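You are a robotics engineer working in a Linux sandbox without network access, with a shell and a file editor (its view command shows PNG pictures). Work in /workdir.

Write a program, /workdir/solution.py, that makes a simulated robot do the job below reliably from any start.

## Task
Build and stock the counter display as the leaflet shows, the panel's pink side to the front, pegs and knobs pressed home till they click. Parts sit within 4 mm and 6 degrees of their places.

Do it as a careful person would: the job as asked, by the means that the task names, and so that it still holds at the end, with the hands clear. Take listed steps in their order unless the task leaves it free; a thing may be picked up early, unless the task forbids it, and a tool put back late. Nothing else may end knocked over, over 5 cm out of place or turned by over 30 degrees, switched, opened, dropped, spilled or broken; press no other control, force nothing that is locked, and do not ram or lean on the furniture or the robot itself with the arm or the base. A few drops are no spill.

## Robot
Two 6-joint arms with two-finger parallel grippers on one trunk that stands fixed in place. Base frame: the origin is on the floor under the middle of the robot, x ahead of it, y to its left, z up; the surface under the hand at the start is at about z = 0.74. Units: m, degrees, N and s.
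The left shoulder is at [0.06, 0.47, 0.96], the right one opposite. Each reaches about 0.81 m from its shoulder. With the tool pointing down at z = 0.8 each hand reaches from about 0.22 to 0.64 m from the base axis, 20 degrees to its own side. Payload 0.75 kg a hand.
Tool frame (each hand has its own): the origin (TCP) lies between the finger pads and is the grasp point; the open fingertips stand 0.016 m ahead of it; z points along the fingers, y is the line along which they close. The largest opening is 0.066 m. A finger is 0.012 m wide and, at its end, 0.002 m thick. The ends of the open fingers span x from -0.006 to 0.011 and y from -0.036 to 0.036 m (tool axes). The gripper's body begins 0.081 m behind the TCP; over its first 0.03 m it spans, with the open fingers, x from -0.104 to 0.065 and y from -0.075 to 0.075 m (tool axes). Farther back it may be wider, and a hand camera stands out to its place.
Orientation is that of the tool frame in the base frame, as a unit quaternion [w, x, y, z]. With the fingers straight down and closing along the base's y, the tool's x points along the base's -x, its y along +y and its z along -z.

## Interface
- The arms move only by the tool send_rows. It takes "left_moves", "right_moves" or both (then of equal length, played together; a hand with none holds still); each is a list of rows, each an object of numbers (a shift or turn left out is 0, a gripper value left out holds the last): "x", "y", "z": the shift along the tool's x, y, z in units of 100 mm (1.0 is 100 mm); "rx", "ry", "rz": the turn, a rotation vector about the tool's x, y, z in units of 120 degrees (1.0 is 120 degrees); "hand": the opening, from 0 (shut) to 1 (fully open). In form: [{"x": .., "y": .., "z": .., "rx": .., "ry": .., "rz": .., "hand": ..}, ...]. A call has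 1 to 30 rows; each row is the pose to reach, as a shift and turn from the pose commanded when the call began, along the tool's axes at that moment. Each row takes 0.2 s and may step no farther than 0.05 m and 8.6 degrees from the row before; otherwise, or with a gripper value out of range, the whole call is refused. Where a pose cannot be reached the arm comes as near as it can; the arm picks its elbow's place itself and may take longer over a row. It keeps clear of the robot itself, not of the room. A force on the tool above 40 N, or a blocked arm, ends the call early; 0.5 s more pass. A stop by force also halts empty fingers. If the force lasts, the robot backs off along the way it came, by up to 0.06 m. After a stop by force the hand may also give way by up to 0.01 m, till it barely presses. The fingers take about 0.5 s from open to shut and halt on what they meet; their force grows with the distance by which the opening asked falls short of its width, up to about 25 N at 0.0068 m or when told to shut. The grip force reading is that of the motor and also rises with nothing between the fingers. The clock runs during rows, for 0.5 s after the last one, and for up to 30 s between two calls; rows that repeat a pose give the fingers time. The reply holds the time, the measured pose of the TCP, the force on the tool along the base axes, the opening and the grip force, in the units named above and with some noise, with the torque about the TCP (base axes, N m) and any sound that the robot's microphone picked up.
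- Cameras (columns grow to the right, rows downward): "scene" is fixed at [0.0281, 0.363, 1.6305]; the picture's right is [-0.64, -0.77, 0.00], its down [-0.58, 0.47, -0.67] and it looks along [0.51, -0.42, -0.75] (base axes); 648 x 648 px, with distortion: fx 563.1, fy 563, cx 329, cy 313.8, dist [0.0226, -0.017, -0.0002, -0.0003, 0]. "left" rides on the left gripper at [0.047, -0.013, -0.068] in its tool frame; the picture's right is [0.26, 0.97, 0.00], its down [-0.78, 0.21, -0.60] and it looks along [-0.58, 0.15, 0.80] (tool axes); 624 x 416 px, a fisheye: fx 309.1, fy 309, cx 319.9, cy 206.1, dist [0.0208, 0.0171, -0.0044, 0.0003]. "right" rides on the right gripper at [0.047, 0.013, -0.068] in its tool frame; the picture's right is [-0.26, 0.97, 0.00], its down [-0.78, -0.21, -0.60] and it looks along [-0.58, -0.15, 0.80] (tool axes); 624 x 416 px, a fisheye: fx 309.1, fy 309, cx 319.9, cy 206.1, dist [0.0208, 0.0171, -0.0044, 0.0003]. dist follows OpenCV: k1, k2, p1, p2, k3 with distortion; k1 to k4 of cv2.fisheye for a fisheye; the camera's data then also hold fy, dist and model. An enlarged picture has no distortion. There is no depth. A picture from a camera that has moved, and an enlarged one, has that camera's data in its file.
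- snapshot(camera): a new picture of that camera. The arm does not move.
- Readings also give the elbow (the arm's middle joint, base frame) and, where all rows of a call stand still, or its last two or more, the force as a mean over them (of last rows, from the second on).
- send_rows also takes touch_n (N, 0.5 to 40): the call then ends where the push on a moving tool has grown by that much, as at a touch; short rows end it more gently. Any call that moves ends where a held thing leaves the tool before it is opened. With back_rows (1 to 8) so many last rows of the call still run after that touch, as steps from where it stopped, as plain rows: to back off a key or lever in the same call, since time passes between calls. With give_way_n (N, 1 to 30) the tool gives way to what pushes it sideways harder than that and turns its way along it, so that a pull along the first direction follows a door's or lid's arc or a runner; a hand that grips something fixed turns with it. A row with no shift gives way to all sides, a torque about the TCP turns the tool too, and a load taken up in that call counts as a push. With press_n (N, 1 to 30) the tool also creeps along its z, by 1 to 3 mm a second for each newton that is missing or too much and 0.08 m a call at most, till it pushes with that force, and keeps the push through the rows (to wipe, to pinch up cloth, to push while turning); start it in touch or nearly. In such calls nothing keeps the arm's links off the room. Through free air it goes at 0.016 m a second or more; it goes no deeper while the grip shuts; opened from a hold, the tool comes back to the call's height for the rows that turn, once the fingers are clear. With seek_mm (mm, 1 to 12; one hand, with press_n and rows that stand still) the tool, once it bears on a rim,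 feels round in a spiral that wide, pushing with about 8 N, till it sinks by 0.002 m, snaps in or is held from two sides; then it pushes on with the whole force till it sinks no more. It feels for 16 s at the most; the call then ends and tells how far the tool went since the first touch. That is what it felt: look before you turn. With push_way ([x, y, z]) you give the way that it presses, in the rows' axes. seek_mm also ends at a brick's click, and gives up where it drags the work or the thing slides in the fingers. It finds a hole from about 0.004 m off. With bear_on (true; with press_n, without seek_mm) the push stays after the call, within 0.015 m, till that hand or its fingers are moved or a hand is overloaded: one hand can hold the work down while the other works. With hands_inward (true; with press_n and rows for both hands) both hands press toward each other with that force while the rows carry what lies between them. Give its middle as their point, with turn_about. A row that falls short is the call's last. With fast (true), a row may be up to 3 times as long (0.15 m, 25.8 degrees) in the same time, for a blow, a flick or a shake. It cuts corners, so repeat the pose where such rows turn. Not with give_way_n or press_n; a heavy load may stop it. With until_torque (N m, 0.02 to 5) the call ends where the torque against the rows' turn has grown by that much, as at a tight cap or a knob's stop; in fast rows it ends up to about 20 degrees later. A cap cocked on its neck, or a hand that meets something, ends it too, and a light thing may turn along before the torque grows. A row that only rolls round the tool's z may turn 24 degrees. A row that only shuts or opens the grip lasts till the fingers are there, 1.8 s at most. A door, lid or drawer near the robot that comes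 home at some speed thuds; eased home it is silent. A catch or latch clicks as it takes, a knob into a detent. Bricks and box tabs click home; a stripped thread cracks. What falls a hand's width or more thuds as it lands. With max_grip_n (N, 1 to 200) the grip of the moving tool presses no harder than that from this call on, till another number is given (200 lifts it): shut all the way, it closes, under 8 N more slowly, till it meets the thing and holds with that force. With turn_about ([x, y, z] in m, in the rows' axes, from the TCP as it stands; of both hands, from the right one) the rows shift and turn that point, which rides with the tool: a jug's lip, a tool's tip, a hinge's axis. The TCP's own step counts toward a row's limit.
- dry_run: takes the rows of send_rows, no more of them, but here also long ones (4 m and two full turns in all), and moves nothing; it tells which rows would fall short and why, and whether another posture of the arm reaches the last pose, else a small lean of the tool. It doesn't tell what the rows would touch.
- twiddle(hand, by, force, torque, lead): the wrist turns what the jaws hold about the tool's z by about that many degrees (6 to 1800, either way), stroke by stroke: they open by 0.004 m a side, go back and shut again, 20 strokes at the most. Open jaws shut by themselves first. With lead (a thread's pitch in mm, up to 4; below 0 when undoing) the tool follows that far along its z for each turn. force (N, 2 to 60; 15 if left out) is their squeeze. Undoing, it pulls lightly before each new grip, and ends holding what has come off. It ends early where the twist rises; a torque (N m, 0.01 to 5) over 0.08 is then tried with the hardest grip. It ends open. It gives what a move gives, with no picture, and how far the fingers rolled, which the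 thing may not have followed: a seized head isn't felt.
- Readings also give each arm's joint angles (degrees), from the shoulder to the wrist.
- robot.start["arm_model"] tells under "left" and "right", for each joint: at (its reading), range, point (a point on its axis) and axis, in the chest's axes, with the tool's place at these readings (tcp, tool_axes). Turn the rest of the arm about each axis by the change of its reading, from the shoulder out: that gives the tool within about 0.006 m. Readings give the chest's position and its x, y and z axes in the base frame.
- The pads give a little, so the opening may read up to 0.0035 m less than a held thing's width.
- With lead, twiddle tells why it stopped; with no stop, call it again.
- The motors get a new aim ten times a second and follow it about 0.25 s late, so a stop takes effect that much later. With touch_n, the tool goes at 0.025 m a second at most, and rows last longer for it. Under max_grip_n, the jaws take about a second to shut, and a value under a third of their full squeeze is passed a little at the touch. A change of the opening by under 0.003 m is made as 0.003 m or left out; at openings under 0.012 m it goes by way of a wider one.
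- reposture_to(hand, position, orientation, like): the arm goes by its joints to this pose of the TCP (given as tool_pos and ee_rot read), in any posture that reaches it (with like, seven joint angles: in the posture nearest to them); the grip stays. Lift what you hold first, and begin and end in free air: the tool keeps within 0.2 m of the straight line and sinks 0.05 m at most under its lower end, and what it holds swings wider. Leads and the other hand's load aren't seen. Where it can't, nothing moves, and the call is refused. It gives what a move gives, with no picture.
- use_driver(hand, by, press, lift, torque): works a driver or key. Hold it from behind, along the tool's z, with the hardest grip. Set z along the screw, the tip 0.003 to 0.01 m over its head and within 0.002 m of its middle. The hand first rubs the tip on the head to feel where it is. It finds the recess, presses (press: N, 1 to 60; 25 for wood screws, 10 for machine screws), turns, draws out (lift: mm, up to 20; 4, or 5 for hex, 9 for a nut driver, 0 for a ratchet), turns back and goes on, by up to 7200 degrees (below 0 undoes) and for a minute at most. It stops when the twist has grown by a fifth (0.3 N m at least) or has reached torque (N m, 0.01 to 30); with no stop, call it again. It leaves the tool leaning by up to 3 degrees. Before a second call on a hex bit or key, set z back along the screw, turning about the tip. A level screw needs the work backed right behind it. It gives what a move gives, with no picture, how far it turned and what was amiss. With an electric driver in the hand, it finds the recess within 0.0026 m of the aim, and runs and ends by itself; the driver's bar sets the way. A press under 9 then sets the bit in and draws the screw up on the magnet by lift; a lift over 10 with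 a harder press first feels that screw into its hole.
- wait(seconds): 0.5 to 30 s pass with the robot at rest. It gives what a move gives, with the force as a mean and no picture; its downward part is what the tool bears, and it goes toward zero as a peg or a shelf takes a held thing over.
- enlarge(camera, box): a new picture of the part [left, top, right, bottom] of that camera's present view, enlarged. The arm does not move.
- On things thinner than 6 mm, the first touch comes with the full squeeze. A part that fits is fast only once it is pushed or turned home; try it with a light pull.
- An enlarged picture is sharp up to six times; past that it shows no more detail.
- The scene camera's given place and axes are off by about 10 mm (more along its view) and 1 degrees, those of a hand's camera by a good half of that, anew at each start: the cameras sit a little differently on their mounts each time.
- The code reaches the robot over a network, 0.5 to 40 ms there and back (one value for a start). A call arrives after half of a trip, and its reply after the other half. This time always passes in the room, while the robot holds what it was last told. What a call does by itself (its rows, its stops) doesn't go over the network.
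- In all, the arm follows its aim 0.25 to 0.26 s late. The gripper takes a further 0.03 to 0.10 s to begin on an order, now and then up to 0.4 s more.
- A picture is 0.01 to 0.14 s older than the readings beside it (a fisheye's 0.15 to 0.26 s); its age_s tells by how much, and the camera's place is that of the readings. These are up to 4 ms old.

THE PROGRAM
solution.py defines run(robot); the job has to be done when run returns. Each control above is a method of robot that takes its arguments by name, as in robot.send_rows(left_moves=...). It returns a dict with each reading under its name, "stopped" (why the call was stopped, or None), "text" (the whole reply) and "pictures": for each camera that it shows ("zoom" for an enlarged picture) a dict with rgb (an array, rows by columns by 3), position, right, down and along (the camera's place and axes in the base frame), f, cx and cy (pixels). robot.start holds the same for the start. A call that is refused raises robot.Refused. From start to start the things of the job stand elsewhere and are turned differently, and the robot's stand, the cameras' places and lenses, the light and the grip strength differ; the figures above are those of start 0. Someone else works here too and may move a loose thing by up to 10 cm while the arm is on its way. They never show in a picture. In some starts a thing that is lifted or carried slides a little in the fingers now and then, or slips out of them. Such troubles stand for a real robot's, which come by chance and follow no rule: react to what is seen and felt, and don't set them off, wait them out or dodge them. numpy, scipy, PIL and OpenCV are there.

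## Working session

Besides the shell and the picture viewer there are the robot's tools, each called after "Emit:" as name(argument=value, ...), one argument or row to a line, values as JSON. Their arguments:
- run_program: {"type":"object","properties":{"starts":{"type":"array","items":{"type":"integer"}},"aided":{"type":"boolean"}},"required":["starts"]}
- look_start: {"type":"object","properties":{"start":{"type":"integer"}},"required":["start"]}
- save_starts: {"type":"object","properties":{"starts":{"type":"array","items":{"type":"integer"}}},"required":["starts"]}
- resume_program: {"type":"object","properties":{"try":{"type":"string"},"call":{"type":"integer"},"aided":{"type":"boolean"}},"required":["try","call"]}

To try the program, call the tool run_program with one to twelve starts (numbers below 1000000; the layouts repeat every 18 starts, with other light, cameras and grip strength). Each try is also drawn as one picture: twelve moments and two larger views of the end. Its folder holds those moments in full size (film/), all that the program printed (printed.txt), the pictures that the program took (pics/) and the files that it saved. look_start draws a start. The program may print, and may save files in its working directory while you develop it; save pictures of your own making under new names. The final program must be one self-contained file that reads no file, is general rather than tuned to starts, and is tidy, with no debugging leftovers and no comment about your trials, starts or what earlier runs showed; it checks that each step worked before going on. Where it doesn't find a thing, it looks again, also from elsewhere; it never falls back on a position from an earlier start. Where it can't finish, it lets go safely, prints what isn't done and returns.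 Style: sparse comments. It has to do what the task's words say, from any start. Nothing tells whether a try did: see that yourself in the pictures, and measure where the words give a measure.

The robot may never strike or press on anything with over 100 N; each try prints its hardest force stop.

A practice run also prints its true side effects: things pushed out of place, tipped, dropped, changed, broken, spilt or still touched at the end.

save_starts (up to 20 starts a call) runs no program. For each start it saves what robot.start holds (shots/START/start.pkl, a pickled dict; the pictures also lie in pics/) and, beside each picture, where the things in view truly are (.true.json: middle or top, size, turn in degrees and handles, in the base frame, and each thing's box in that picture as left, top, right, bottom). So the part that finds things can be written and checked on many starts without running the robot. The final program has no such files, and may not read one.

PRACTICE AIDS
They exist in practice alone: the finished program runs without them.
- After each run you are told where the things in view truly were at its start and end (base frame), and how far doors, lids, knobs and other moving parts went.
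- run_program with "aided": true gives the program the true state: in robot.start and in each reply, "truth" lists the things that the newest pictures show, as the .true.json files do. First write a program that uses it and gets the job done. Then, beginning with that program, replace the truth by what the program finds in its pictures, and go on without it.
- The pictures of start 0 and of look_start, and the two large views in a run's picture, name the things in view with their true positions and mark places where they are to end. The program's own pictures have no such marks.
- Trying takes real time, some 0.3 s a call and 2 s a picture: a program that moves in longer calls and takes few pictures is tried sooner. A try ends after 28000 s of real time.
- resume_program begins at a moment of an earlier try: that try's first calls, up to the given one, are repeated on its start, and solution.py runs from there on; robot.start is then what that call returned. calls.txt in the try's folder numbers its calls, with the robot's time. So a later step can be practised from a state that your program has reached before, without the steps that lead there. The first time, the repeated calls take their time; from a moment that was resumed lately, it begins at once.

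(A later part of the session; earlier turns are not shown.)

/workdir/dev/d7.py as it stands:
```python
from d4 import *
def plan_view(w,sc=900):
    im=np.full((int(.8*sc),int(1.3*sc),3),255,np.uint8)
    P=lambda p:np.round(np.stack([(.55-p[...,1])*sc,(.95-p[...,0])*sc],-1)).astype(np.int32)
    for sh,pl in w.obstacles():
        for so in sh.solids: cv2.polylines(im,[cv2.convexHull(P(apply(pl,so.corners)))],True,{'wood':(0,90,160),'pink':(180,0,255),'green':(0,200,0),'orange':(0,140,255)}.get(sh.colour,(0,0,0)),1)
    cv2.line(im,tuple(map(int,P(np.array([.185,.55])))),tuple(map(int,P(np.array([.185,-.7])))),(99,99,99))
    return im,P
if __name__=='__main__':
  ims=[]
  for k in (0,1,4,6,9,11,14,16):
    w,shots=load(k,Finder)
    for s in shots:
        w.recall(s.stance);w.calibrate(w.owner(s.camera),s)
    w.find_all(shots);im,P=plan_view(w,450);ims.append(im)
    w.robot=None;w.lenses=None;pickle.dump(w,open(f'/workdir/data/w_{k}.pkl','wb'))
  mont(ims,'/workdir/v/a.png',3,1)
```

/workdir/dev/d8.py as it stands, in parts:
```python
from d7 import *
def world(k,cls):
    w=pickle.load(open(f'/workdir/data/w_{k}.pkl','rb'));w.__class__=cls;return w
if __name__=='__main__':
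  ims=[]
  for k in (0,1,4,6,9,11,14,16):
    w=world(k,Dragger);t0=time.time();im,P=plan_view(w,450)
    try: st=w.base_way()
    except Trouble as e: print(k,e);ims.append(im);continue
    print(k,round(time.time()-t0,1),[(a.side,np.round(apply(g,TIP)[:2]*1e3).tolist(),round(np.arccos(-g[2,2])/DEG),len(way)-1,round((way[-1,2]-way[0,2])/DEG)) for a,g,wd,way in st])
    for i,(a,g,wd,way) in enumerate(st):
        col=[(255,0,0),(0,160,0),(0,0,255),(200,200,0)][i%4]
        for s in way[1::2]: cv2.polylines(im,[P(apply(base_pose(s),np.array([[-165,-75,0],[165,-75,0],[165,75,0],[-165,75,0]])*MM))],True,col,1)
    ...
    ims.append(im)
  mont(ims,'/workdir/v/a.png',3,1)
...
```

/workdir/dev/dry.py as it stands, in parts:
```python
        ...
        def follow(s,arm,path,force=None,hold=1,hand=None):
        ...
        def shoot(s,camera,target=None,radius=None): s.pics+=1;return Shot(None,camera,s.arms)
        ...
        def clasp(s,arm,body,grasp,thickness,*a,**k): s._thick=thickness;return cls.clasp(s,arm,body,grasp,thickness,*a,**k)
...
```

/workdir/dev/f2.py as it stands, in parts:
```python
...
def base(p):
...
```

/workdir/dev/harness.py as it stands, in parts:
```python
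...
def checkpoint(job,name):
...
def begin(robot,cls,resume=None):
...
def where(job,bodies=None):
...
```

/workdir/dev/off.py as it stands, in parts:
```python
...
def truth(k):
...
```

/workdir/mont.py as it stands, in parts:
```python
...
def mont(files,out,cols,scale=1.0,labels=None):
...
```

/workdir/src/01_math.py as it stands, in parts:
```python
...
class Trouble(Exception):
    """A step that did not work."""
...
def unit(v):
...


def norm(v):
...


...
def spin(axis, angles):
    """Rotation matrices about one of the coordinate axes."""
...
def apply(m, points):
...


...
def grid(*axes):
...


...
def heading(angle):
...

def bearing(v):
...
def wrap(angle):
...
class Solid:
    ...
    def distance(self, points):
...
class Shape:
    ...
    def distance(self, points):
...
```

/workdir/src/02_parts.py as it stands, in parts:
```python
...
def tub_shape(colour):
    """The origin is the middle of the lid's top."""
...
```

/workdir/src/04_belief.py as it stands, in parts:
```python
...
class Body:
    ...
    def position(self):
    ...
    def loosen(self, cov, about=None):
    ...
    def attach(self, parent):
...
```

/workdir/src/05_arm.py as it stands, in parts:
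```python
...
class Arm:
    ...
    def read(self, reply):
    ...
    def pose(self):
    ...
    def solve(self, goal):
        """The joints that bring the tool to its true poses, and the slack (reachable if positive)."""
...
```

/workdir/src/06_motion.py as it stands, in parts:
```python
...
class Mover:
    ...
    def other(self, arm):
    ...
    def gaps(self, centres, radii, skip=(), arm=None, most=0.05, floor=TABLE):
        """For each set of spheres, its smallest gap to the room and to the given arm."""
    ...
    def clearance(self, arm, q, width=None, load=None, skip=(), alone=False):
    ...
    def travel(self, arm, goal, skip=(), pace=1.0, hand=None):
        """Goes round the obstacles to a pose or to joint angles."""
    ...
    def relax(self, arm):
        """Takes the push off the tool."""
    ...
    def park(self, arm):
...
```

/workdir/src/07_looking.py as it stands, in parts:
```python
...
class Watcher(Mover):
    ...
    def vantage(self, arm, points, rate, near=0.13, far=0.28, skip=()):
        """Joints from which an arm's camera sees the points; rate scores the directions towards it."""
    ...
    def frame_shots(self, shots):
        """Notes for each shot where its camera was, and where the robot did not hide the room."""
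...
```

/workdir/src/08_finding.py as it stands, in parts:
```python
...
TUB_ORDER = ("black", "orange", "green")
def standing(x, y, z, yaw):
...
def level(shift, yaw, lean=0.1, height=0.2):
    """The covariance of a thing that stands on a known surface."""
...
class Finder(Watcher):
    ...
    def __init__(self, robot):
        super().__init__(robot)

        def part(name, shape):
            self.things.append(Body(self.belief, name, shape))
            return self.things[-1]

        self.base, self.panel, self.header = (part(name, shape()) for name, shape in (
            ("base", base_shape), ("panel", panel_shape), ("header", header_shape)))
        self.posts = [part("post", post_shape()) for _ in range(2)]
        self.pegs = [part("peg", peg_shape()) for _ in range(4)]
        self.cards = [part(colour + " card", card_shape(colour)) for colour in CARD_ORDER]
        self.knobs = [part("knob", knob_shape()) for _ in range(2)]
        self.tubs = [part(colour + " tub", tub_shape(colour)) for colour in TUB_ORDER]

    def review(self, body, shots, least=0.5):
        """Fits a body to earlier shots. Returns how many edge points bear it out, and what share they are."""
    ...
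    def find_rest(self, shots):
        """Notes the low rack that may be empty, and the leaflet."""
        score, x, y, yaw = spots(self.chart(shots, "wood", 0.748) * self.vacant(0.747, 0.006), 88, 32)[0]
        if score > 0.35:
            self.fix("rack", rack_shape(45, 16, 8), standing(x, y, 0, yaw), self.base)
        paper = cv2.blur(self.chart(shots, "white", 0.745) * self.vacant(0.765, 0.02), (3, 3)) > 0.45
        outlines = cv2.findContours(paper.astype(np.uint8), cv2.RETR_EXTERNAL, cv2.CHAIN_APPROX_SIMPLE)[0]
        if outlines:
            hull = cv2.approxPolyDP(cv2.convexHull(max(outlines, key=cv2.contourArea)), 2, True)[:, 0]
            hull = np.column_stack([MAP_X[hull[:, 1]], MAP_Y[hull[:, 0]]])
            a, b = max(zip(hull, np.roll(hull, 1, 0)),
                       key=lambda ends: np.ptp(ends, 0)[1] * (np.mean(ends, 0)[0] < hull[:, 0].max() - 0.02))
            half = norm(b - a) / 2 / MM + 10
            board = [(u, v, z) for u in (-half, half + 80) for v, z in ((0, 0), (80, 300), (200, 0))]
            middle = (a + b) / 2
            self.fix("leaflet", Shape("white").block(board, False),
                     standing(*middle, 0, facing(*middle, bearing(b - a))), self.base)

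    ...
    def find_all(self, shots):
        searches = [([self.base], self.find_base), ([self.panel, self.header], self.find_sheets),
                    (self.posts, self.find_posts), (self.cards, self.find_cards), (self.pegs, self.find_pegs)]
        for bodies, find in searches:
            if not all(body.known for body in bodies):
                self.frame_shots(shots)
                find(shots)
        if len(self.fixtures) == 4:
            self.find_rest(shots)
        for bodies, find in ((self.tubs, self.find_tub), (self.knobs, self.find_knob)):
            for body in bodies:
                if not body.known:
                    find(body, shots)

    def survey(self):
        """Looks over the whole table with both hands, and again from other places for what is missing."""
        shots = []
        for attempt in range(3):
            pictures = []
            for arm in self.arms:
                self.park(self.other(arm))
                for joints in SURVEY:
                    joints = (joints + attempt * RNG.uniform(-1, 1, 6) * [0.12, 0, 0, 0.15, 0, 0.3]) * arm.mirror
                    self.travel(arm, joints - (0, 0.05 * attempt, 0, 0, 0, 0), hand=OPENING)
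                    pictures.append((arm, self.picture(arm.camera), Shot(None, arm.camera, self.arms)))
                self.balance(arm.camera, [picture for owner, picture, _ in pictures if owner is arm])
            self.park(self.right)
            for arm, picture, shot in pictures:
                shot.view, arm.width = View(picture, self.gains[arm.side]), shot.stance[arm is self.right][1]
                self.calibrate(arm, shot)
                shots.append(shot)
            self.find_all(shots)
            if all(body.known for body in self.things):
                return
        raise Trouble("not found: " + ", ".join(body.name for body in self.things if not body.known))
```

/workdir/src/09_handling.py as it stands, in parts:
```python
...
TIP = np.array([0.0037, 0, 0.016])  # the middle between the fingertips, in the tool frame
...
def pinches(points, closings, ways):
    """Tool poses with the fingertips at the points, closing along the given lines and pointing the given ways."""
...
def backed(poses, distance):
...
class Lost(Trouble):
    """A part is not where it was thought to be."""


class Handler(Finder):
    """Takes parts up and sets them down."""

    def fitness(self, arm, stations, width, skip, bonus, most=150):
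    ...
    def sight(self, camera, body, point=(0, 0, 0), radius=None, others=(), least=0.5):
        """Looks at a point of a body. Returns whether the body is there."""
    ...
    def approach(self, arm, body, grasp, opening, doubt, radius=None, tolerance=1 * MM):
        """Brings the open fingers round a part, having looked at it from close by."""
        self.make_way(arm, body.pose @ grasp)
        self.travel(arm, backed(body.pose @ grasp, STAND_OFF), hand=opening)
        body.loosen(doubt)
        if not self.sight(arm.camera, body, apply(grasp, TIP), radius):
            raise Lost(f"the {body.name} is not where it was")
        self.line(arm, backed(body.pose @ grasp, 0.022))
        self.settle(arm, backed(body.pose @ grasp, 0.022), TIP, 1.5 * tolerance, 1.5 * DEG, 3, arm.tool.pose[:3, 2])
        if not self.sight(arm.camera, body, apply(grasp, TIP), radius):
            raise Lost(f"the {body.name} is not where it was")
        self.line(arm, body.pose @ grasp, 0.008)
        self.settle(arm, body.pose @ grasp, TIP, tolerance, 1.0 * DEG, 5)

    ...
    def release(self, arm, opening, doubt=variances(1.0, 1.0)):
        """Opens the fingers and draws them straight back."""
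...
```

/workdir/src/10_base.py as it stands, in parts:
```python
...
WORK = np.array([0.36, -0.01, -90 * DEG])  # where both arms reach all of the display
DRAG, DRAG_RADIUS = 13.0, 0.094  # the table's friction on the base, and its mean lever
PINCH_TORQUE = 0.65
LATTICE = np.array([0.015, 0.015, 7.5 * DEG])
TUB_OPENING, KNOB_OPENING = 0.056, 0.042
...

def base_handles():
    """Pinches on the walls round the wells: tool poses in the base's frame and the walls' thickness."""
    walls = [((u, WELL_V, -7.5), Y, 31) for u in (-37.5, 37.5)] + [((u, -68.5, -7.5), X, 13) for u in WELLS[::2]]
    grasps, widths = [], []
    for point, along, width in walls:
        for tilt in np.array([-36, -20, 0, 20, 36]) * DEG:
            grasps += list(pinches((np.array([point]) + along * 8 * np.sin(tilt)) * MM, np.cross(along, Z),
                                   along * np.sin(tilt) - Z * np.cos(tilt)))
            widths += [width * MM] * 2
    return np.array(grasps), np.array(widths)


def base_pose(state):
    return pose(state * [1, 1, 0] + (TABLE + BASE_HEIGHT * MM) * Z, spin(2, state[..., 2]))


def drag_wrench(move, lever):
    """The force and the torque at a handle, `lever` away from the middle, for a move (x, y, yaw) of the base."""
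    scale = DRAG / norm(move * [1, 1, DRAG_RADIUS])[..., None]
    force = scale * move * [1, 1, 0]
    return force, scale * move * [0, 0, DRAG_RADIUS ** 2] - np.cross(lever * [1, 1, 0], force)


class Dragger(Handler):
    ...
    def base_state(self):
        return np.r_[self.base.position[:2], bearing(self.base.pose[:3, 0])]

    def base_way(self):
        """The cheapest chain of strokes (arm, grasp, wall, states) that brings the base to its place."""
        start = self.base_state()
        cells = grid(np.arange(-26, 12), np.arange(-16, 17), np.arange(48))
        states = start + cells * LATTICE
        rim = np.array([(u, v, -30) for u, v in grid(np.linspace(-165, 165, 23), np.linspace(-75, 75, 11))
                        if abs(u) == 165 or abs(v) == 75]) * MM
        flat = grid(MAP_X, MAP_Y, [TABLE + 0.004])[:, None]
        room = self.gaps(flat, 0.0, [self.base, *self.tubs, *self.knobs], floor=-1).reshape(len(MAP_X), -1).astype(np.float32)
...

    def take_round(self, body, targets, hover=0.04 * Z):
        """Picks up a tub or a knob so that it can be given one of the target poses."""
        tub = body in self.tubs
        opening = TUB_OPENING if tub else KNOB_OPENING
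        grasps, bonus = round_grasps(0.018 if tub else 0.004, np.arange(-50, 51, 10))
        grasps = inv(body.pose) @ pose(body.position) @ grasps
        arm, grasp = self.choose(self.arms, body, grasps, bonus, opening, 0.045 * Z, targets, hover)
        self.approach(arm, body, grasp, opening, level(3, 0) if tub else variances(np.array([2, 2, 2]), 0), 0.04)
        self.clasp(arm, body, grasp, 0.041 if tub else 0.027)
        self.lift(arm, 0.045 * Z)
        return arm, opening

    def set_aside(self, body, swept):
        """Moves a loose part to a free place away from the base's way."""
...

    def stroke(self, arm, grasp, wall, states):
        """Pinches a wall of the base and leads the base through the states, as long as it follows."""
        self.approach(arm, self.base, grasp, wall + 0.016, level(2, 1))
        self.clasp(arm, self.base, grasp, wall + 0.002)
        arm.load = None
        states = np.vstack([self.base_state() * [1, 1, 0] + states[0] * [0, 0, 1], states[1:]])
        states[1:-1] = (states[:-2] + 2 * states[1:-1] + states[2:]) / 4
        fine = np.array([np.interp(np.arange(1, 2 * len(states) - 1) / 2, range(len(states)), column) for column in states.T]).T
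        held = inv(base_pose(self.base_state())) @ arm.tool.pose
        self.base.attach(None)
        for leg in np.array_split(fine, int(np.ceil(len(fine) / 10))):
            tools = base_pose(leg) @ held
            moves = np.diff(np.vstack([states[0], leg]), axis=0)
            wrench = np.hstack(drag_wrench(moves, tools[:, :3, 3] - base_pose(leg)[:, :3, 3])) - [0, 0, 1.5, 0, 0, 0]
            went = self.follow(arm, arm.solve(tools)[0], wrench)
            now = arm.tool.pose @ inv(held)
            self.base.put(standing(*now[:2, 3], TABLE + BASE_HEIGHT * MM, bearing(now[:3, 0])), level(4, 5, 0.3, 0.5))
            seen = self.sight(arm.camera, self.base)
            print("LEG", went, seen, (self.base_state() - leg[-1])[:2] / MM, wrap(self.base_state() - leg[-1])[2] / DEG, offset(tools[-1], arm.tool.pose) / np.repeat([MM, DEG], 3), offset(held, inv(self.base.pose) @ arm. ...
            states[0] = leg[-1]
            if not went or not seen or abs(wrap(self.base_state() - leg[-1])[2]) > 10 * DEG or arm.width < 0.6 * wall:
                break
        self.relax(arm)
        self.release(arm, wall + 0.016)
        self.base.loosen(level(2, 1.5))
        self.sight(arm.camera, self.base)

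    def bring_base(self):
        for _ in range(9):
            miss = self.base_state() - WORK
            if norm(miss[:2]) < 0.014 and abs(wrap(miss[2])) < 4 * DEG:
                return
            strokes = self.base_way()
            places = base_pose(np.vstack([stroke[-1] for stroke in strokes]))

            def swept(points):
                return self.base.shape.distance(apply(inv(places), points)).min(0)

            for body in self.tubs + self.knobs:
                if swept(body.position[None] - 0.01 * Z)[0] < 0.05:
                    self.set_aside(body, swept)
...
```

View /workdir/v/b.png

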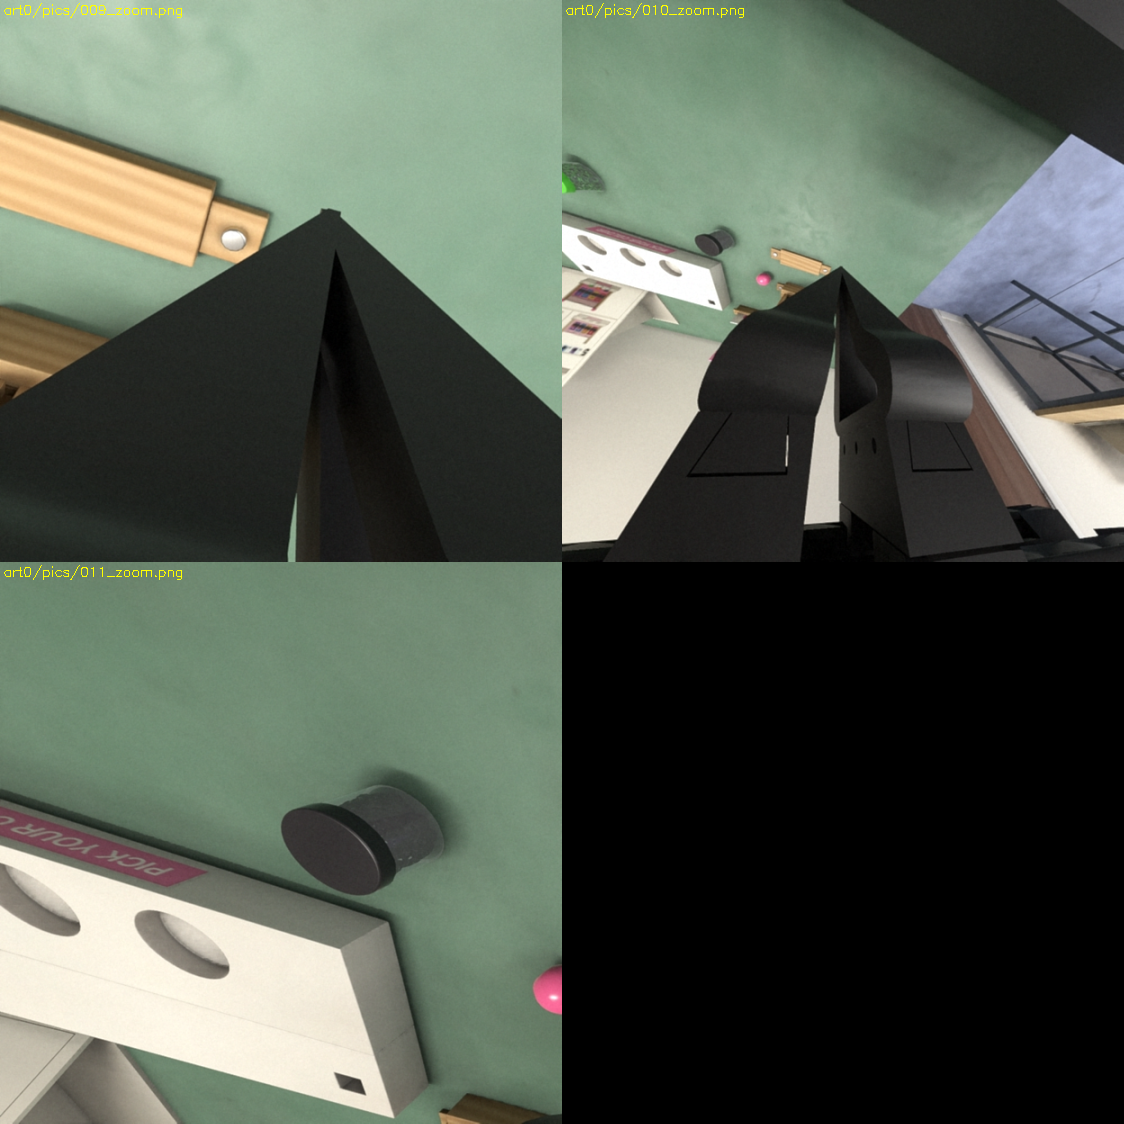

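View /workdir/v/a.png

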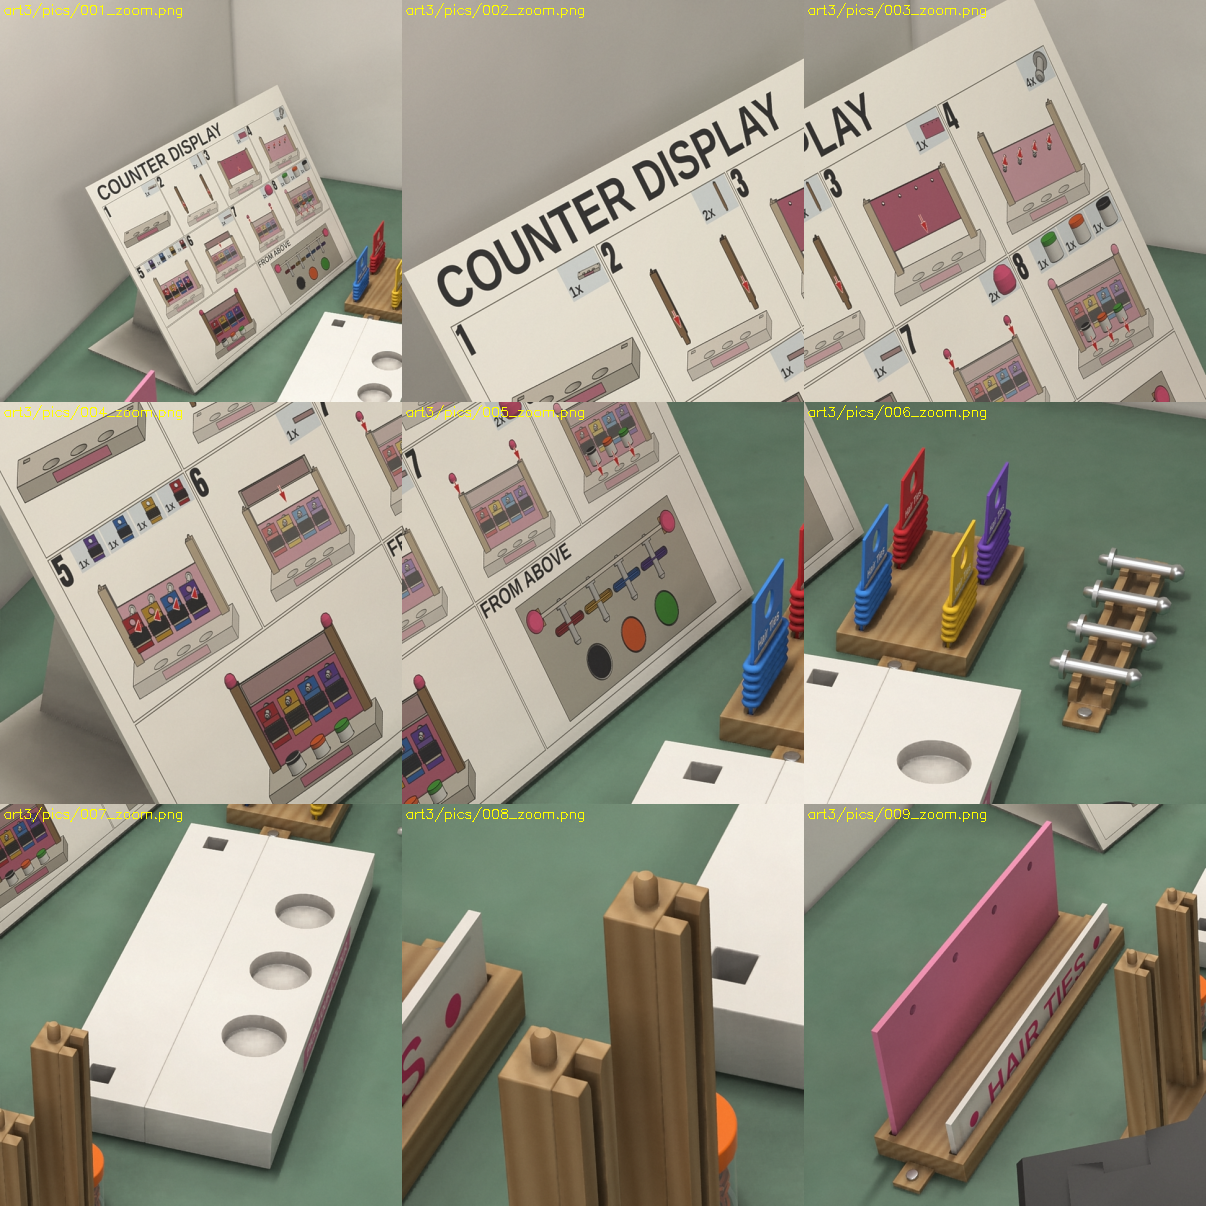

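```bash
cd /workdir; python3 - <<'EOF'
s=open('src/10_base.py').read()
a=s.index('    def base_way(self):');b=s.index('    def take_round(')
new='''    def base_lattice(self):
        """The cells, states and room of the free places for the base; the first is where it stands."""
        cells = grid(np.arange(-26, 12), np.arange(-16, 17), np.arange(48))
        cells = cells[np.argsort(cells.any(1), kind="stable")]
        states = self.base_state() + cells * LATTICE
        inside = (abs(states[:, :2] - (0.5, -0.05)) < (0.2, 0.16)).all(1) | (abs(cells[:, :2]) < 2).all(1)
        cells, states = cells[inside], states[inside]
        rim = np.array([(u, v, -30) for u, v in grid(np.linspace(-165, 165, 23), np.linspace(-75, 75, 11))
                        if abs(u) == 165 or abs(v) == 75]) * MM
        flat = grid(MAP_X, MAP_Y, [TABLE + 0.004])[:, None]
        chart = self.gaps(flat, 0.0, [self.base, *self.tubs, *self.knobs], floor=-1).reshape(len(MAP_X), -1)
        room = []
        for some in np.array_split(states, 40):
            at = ((apply(base_pose(some), rim)[..., :2] - (MAP_X[0], MAP_Y[0])) / CELL).astype(np.float32)
            room += list(cv2.remap(chart.astype(np.float32), at[..., 1], at[..., 0], cv2.INTER_LINEAR).min(1))
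        free = np.array(room) > min(0.012, room[0] - 0.002)
        return cells[free], states[free], np.array(room)[free]

    def base_way(self, pinch_torque):
        """The cheapest chain of strokes (arm, grasp, wall, states) that brings the base to its place."""
        cells, states, room = self.base_lattice()
        moves = np.array([m for m in grid(*[(-1, 0, 1)] * 3) if m.any()])
        lengths = norm(moves * [1, 1, 0.8]).astype(np.float32)
        index = np.full((60, 60, 48), len(cells))
        index[tuple(cells.T)] = np.arange(len(cells))
        after = np.array([index[tuple(((cells + m) % index.shape).T)] for m in moves])
        options, tolls, torques = [], [], []
        for arm, (grasp, wall) in itertools.product(self.arms, base_handles()):
            tools = base_pose(states) @ grasp
            fits = (arm.solve(tools)[1] > 0.1) & (apply(tools, arm.palm[-8:, :3])[..., 0].min(1) > PLATFORM_X + 0.01)
            fits[fits] = arm.solve(backed(tools[fits], STAND_OFF))[1] > 0.04
            if fits.any():
                lever = spin(2, states[0, 2] + np.arange(48) * LATTICE[2]) @ grasp[:3, 3]
                torque = abs(drag_wrench(moves[:, None] * LATTICE, lever)[1][..., 2])
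                options.append((arm, grasp, wall))
                torques.append(np.where(torque < pinch_torque, 2 * torque, np.inf))
                tolls.append(np.where(fits, 1 + 0.02 / np.clip(room, 0.003, 0.05) + 3 * (1 + grasp[2, 2]), np.inf))
        tolls, torques = np.array(tolls, np.float32), np.array(torques, np.float32)
        away = norm(np.column_stack([states[:, :2] - WORK[:2], wrap(states[:, 2] - WORK[2])]) / LATTICE)
        barred = np.column_stack([np.where(np.isinf(tolls), tolls, 0), np.full(len(options), np.inf, np.float32)])
        left = barred + np.r_[np.where(away < 1.2, 6 * away, np.inf), 0].astype(np.float32)
        for _ in range(150):
            before = left.copy()
            for m, length in enumerate(lengths):
                onward = length * (tolls + torques[:, m, cells[:, 2]]) + left[:, after[m]]
                np.minimum(left[:, :-1], onward, out=left[:, :-1])
            np.minimum(left, left.min(0) + barred + 18, out=left)
            if (before == left).all():
                break
        strokes, node = [], 0
        while np.isfinite(left[:, node].min()):
            k = left[:, node].argmin()
            way = [states[node]]
            while True:
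                onward = lengths * (tolls[k, node] + torques[k, :, cells[node, 2]]) + left[k, after[:, node]]
                if onward.min() > left[k, node] + 1e-3:
                    break
                way.append(way[-1] + moves[onward.argmin()] * LATTICE)
                node = after[onward.argmin(), node]
            if away[node] < 1.2 and left[:, node].min() > 6 * away[node] - 1e-3:
                goal = np.r_[WORK[:2], way[-1][2] + wrap(WORK[2] - way[-1][2])]
                return strokes + [(*options[k], np.array(way[:max(1, len(way) - 1)] + [goal]))]
            strokes.append((*options[k], np.array(way)))

'''
s=s[:a]+new+s[b:]
a=s.index('def base_handles():');b=s.index('def base_pose(')
s=s[:a]+'''def base_handles():
    """Pinches on the walls round the wells: a tool pose in the base's frame and the wall's thickness."""
    walls = [((u, WELL_V, -7.5), Y, 31) for u in (-37.5, 37.5)] + [((u, -68.5, -7.5), X, 13) for u in WELLS[::2]]
    for (point, along, width), tilt in itertools.product(walls, np.array([-36, -20, 0, 20, 36]) * DEG):
        for grasp in pinches((np.array([point]) + along * 8 * np.sin(tilt)) * MM, np.cross(along, Z),
                             along * np.sin(tilt) - Z * np.cos(tilt)):
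            yield grasp, width * MM


'''+s[b:]
open('src/10_base.py','w').write(s)
s=open('dev/d8.py').read()
s=s.replace("try: st=w.base_way()\n    except Trouble as e: print(k,e);ims.append(im);continue","st=w.base_way(float(sys.argv[1]))\n    if not st: print(k,'none');ims.append(im);continue")
open('dev/d8.py','w').write(s)
EOF
cd dev; python3 d8.py 0.4
```

```text
0 4.4 [('right', [-38.0, -37.0], 20, 18, 3)]
1 2.4 [('right', [-38.0, -37.0], 20, 15, -2)]
4 2.3 [('right', [-75.0, -68.0], 0, 19, -109)]
6 2.2 [('right', [-38.0, -45.0], 36, 3, -23), ('right', [-75.0, -68.0], 0, 20, -150), ('right', [75.0, -68.0], 0, 1, -8)]
9 none
11 2.2 [('right', [75.0, -68.0], 0, 8, 37), ('right', [-78.0, -68.0], 20, 8, 53)]
14 2.6 [('right', [-78.0, -68.0], 20, 16, -7)]
16 2.6 [('right', [38.0, -37.0], 20, 14, -8), ('left', [-75.0, -68.0], 0, 1, 7)]
161.452
```

View /workdir/v/a.png

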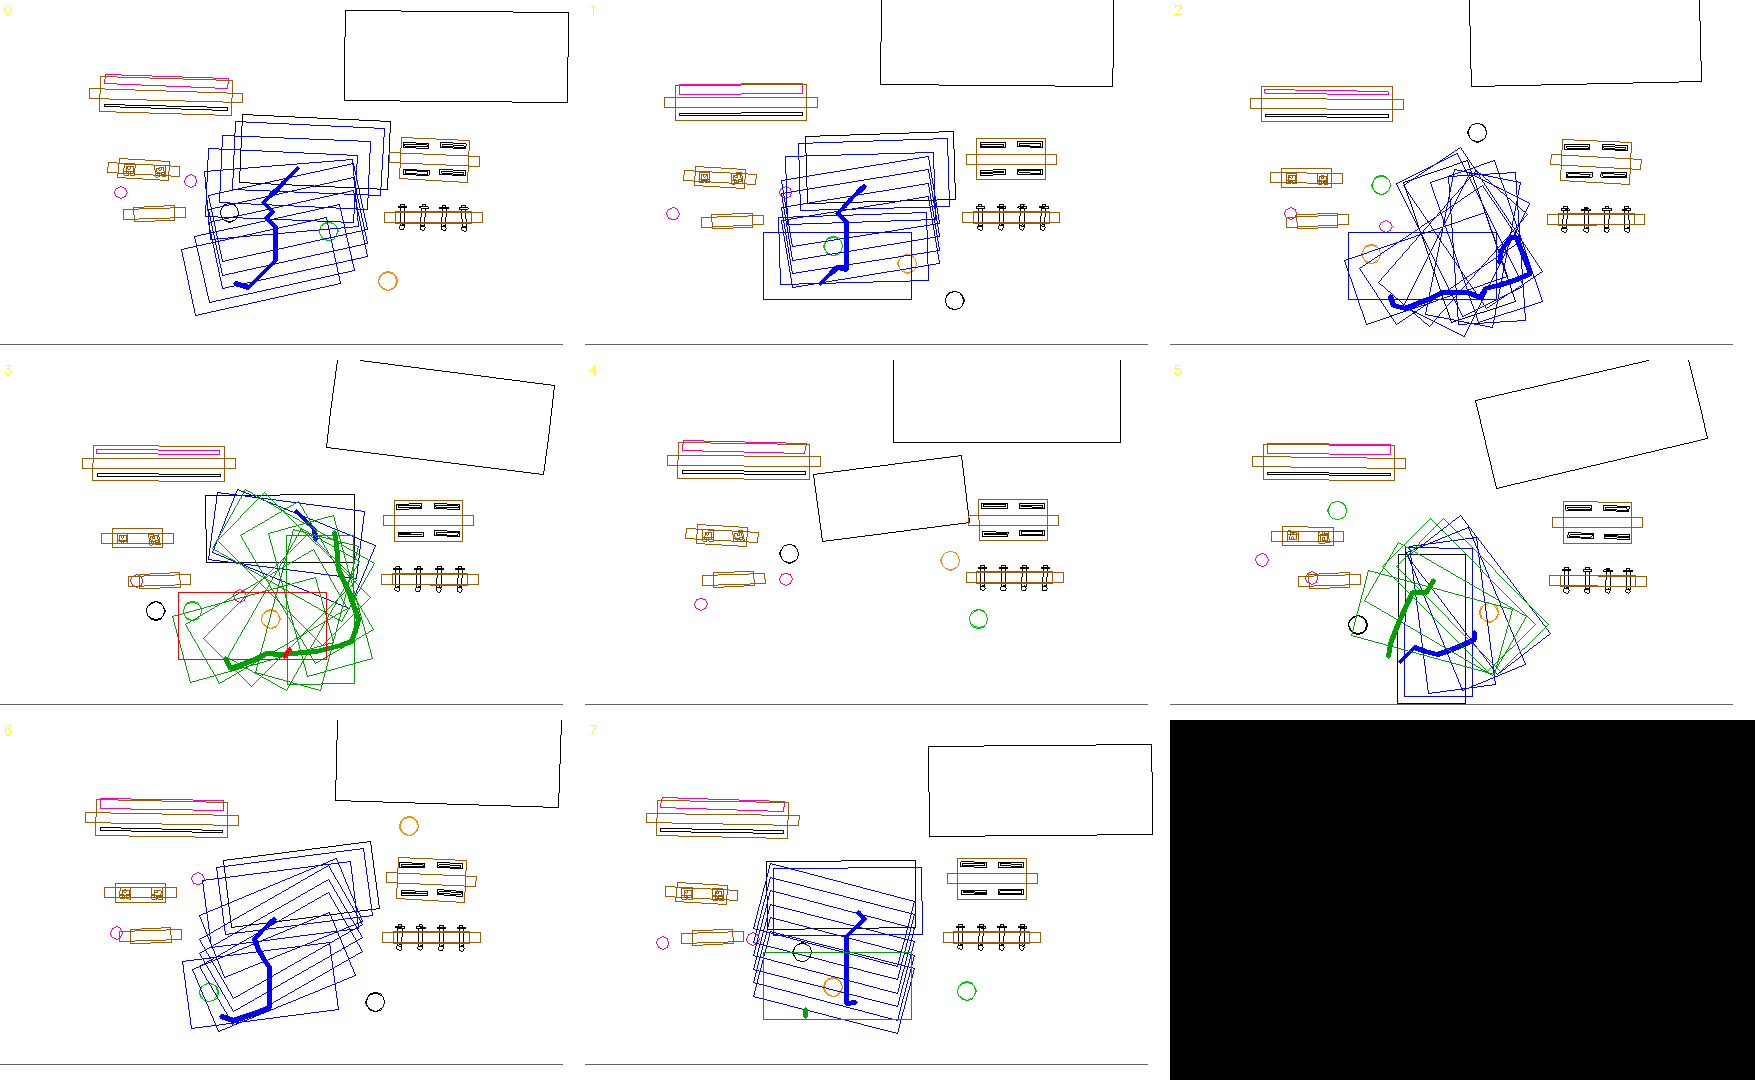

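```bash
cd /workdir; python3 - <<'EOF'
s=open('src/10_base.py').read()
a=s.index('def base_handles():');b=s.index('def base_pose(')
s=s[:a]+'''def base_handles():
    """Pinches on the walls of the wells and sockets: a tool pose in the base's frame, the wall's thickness, a toll."""
    walls = [((u, WELL_V, -7.5), Y, 31, (-36, -20, 0, 20, 36), 0) for u in (-37.5, 37.5)]
    walls += [((u, -68.5, -7.5), X, 13, (-36, -20, 0, 20, 36), 0) for u in WELLS[::2]]
    walls += [((u, SOCKET_V, -4.5), Y, 15.3, (-18, 18), 4) for u in (-157.4, 157.4)]
    for point, along, width, tilts, toll in walls:
        for tilt in np.array(tilts) * DEG:
            for grasp in pinches((np.array([point]) - along * point[2] * np.sin(tilt) * (0.5 if toll else 1)) * MM,
                                 np.cross(along, Z), along * np.sin(tilt) - Z * np.cos(tilt)):
                yield grasp, width * MM, toll + 3 * (1 - np.cos(tilt))


'''+s[b:]
s=s.replace("for arm, (grasp, wall) in itertools","for arm, (grasp, wall, toll) in itertools").replace(" + 3 * (1 + grasp[2, 2]), np.inf))"," + toll, np.inf))")
open('src/10_base.py','w').write(s)
EOF
cd dev; cat > d9.py <<'EOF'
from d8 import *
def synth(k,cls):
    """world 16 (for 16) or 1 with the loose things put where layout k has them"""
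    w=world(16 if k==16 else 1,cls);T=truth(k)
    for t in T:
        if t['name']=='display base': w.base.local=standing(*t['centre'][:2],.774,t['yaw']*DEG)
    for b in w.tubs:
        for t in T:
            if 'tub' in t['name'] and b.name.split()[0] in t['name']: b.local=pose(np.add(t['centre'],[0,0,.021]))
    ks=[t for t in T if 'knob' in t['name']]
    for b,t in zip(w.knobs,ks): b.local=pose(t['centre'])
    w.fixtures[-1].local=w.fixtures[-1].local.copy();w.fixtures[-1].local[0,3]=.78
    return w
if __name__=='__main__':
  ims=[]
  for k in range(18):
    w=synth(k,Dragger);im,P=plan_view(w,330);T=truth(k)
    st=w.base_way(.4)
    print(k,np.round(w.base_state()/[1,1,DEG],2),[(t['centre'][:2],t['tilt']) for t in T if 'knob' in t['name']],st and [(a.side[0],np.round(apply(g,TIP)[:2]*1e3).tolist(),round(np.arccos(-g[2,2])/DEG),len(way)-1) for a,g,wd,way in st])
    for i,(a,g,wd,way) in enumerate(st or []):
        col=[(255,0,0),(0,160,0),(0,0,255),(200,200,0)][i%4]
        for s in way[1::2]: cv2.polylines(im,[P(apply(base_pose(s),np.array([[-165,-75,0],[165,-75,0],[165,75,0],[-165,75,0]])*MM))],True,col,1)
        cv2.polylines(im,[P((base_pose(way)@g)[:,:3,3])],False,col,3)
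    ims.append(im)
  mont(ims,'/workdir/v/a.png',4,1)
EOF
python3 d9.py
```

```text
0 [  0.6   -0.13 -91.  ] [([0.505, 0.294], 158), ([0.532, 0.142], 96)] [('r', [-38.0, -37.0], 20, 18)]
1 [  0.58  -0.11 -88.  ] [([0.474, 0.348], 96), ([0.522, 0.101], 0)] [('r', [-38.0, -37.0], 20, 15)]
2 [ 0.59 -0.1  92.  ] [([0.461, 0.35], 0), ([0.457, 0.2], 0)] [('r', [-38.0, -44.0], 36, 4), ('r', [-75.0, -68.0], 0, 21)]
3 [  0.57  -0.11 -87.  ] [([0.46, 0.248], 0), ([0.361, 0.002], 0)] [('r', [-38.0, -37.0], 20, 14)]
4 [ 0.42 -0.1  19.  ] [([0.479, 0.28], 21), ([0.45, 0.068], 0)] [('r', [-75.0, -68.0], 0, 19)]
5 [  0.58  -0.05 -91.  ] [([0.444, 0.238], 0), ([0.416, 0.014], 0)] [('r', [38.0, -37.0], 20, 9), ('l', [-75.0, -68.0], 0, 6)]
6 [ 0.58 -0.07 90.  ] [([0.46, 0.248], 0), ([0.427, 0.019], 0)] [('r', [-38.0, -44.0], 36, 3), ('r', [-75.0, -68.0], 0, 20), ('r', [75.0, -68.0], 0, 1)]
7 [  0.59  -0.12 -93.  ] [([0.457, 0.251], 0), ([0.457, 0.197], 0)] [('r', [-38.0, -37.0], 20, 16)]
8 [  0.58  -0.14 -88.  ] [([0.45, 0.242], 0), ([0.455, 0.185], 0)] [('r', [-38.0, -37.0], 20, 15)]
9 [ 0.64 -0.13 98.  ] [([0.402, 0.293], 0), ([0.458, 0.104], 158)] [('r', [-157.0, 47.0], 18, 1), ('r', [-38.0, -44.0], 36, 8), ('r', [-75.0, -68.0], 0, 22)]
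10 [ 0.53 -0.12 85.  ] [([0.46, 0.248], 0), ([0.327, 0.016], 0)] [('r', [-72.0, -68.0], 20, 16), ('r', [75.0, -68.0], 0, 7)]
11 [   0.35   -0.03 -180.  ] [([0.504, 0.343], 96), ([0.464, 0.235], 0)] [('r', [75.0, -68.0], 0, 8), ('r', [-78.0, -68.0], 20, 10)]
12 [  0.6   -0.12 -84.  ] [([0.348, 0.211], 0), ([0.459, 0.196], 0)] [('r', [-38.0, -37.0], 20, 17), ('l', [-75.0, -68.0], 0, 1)]
13 [  0.55  -0.08 -74.  ] [([0.378, 0.301], 0), ([0.443, 0.202], 0)] [('r', [-38.0, -37.0], 20, 14)]
14 [  0.58  -0.11 -82.  ] [([0.466, 0.296], 18), ([0.589, 0.119], 0)] [('r', [-78.0, -68.0], 20, 16)]
15 [  0.58  -0.08 -89.  ] [([0.45, 0.326], 0), ([0.443, 0.246], 0)] [('r', [-79.0, -68.0], 36, 16)]
16 [  0.56  -0.02 -89.  ] [([0.446, 0.381], 0), ([0.456, 0.18], 0)] [('r', [38.0, -37.0], 20, 14)]
17 [  0.58  -0.08 -90.  ] [([0.46, 0.248], 0), ([0.444, 0.078], 0)] [('r', [-79.0, -68.0], 36, 16)]
```

```bash
cd /workdir; python3 - <<'EOF'
s=open('src/10_base.py').read()
a=s.index('    def stroke(self')
s=s[:a]+'''    def stroke(self, arm, grasp, wall, states):
        """Pinches a wall of the base and leads the base through the states, as long as it follows."""
        self.approach(arm, self.base, grasp, wall + 0.013, level(2, 1))
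        self.clasp(arm, self.base, grasp, wall + 0.002)
        self.base.attach(None)
        arm.load, aimed = None, states[0]
        states[1:-1] = (states[:-2] + 2 * states[1:-1] + states[2:]) / 4
        for leg in np.array_split(states[1:], int(np.ceil((len(states) - 1) / 3))) + [states[-1:]] * 2:
            now = self.base_state()
            now[2] = aimed[2] + wrap(now[2] - aimed[2])
            slid = state_of(inv(base_pose(now)) @ arm.tool.pose @ inv(grasp))
            if abs(slid[2]) > 14 * DEG or arm.width < 0.6 * wall or norm((now - states[-1]) / LATTICE) < 0.4:
                break
            held, way = standing(*slid[:2], 0, slid[2]) @ grasp, np.vstack([now, leg])
            way = np.array([np.interp(np.arange(0, len(leg) + 0.1, 0.5), range(len(way)), column) for column in way.T]).T
            places, aimed = base_pose(way[1:]), leg[-1]
            wrench = np.hstack(drag_wrench(np.diff(way, axis=0), (places @ held - places)[:, :3, 3])) - [0, 0, 1.5, 0, 0, 0]
            went = self.follow(arm, arm.solve(places @ held)[0], wrench)
            place = base_pose(state_of(arm.tool.pose @ inv(held)))
            self.base.put(place, level(2.5, 7, 0.3, 0.5), about=pose(apply(place @ grasp, TIP)))
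            seen = self.sight(arm.camera, self.base)
            print("LEG", went, seen, np.round((self.base_state() - aimed)[:2] / MM), round(wrap(self.base_state() - aimed)[2] / DEG, 1), np.round(slid / [MM, MM, DEG], 1), arm.width, arm.force)
            if not (went and seen):
                break
        self.relax(arm)
        self.release(arm, wall + 0.013)
        self.base.loosen(level(2, 2))
        if not self.sight(arm.camera, self.base):
            raise Lost(self.base)

    def bring_base(self):
        for _ in range(14):
            miss = self.base_state() - WORK
            if norm(miss[:2]) < 0.013 and abs(wrap(miss[2])) < 4 * DEG:
                return
            strokes = self.base_way(0.4) or self.base_way(0.9)
            if not strokes:
                break
            places = base_pose(np.vstack([stroke[-1] for stroke in strokes]))

            def swept(points):
                return self.base.shape.distance(apply(inv(places), points)).min(0)

            for body in self.tubs + self.knobs:
                if swept(body.position[None] - 0.01 * Z)[0] < 0.045:
                    self.set_aside(body, swept)
            self.stroke(*strokes[0])
        raise Trouble("the base is not within reach")
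'''
s=s.replace('''def drag_wrench(''','''def state_of(place):
    return np.r_[place[:2, 3], bearing(place[:3, 0])]


def drag_wrench(''').replace("return np.r_[self.base.position[:2], bearing(self.base.pose[:3, 0])]","return state_of(self.base.pose)")
s=s.replace("away < 1.2, 6 * away","away < 1.8, 8 * away").replace("away[node] < 1.2 and left[:, node].min() > 6 * away","away[node] < 1.8 and left[:, node].min() > 8 * away").replace("PINCH_TORQUE = 0.65\n","")
open('src/10_base.py','w').write(s)

s=open('src/09_handling.py').read()
s=s.replace('''    """A part is not where it was thought to be."""
''','''    """A part is not where it was thought to be."""

    def __init__(self, body):
        super().__init__(f"the {body.name} is not where it was")
        self.body = body
''').replace('raise Lost(f"the {body.name} is not where it was")','raise Lost(body)')
s+='''
    def recover(self, trouble):
        for arm in self.arms:
            if arm.load:
                self.release(arm, OPENING)
        if isinstance(trouble, Lost):
            self.search(trouble.body)

    def persist(self, step, *parts):
        """Does a step, and sets things right and tries again where it goes wrong."""
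        for attempt in range(5):
            try:
                return step(*parts)
            except Trouble as trouble:
                print(f"{trouble}; trying again" if attempt < 4 else trouble)
                if attempt == 4:
                    raise
                self.recover(trouble)
'''
open('src/09_handling.py','w').write(s)

s=open('src/08_finding.py').read()
s=s.replace('''                    self.travel(arm, joints - (0, 0.05 * attempt, 0, 0, 0, 0), hand=OPENING)
''','''                    raised = joints - np.arange(attempt, 12)[:, None] * (0, 0.05, 0, 0, 0, 0)
                    self.travel(arm, raised[np.argmax(self.clearance(arm, raised, OPENING) > MARGIN)], hand=OPENING)
''')
s+='''
    def search(self, body):
        """Looks for a part round the place where it was last, then over the whole table."""
        last, body.known, body.parent = np.r_[body.position[:2], TABLE + 0.02], False, None
        arm = self.left if last[1] > -0.05 else self.right
        self.park(self.other(arm))
        shots = []
        for side in unit(heading(bearing(arm.shoulder - last) + np.array([0, 1.4, -1.4, 2.6])) + 1.5 * Z):
            self.travel(arm, self.vantage(arm, last, lambda ways: 6 * ways @ side, 0.2, 0.32), hand=OPENING)
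            shots.append(self.shoot(arm.camera))
            if len(shots) > 2:
                self.frame_shots(shots)
                self.find_all(shots)
            if body.known:
                return
        self.survey()
'''
s=s.replace('''        if len(self.fixtures) == 4:
            self.find_rest(shots)
''','''        if len(self.fixtures) == 4 and not self.rest_noted:
            self.find_rest(shots)
''').replace('''        """Notes the low rack that may be empty, and the leaflet."""
''','''        """Notes the low rack that may be empty, and the leaflet."""
        self.rest_noted = True
''').replace('''        self.tubs = [part(colour + " tub", tub_shape(colour)) for colour in TUB_ORDER]
''','''        self.tubs = [part(colour + " tub", tub_shape(colour)) for colour in TUB_ORDER]
        self.rest_noted = False
''')
open('src/08_finding.py','w').write(s)
s=open('dev/d8.py').read()
s=s.replace("w.__class__=cls;return w","w.__class__=cls;w.rest_noted=True;return w")
open('dev/d8.py','w').write(s)
EOF
cat > solution.py <<'EOF'
import sys; sys.path.insert(0,'/workdir/dev')
from harness import *
def run(robot):
    job=begin(robot,Dragger);t0=time.time()
    job.survey();checkpoint(job,'survey')
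    job.persist(job.bring_base);where(job,[job.base]+job.tubs+job.knobs);checkpoint(job,'base');print(time.time()-t0,time.process_time())
EOF
cd dev; python3 dry.py 0 9 6
```

```text
0 379 43 15 9.4 [[0.36, -0.01], [0.38, 0.24], [0.33, -0.31], [0.38, -0.38], [0.46, 0.34], [0.52, 0.28]]
9 557 72 28 27.1 [[0.36, -0.01], [0.34, 0.24], [0.36, -0.42], [0.28, -0.36], [0.46, 0.36], [0.41, 0.29]]
6 532 70 26 14.7 [[0.36, -0.01], [0.36, 0.24], [0.36, -0.36], [0.26, 0.24], [0.38, 0.32], [0.46, 0.25]]
```

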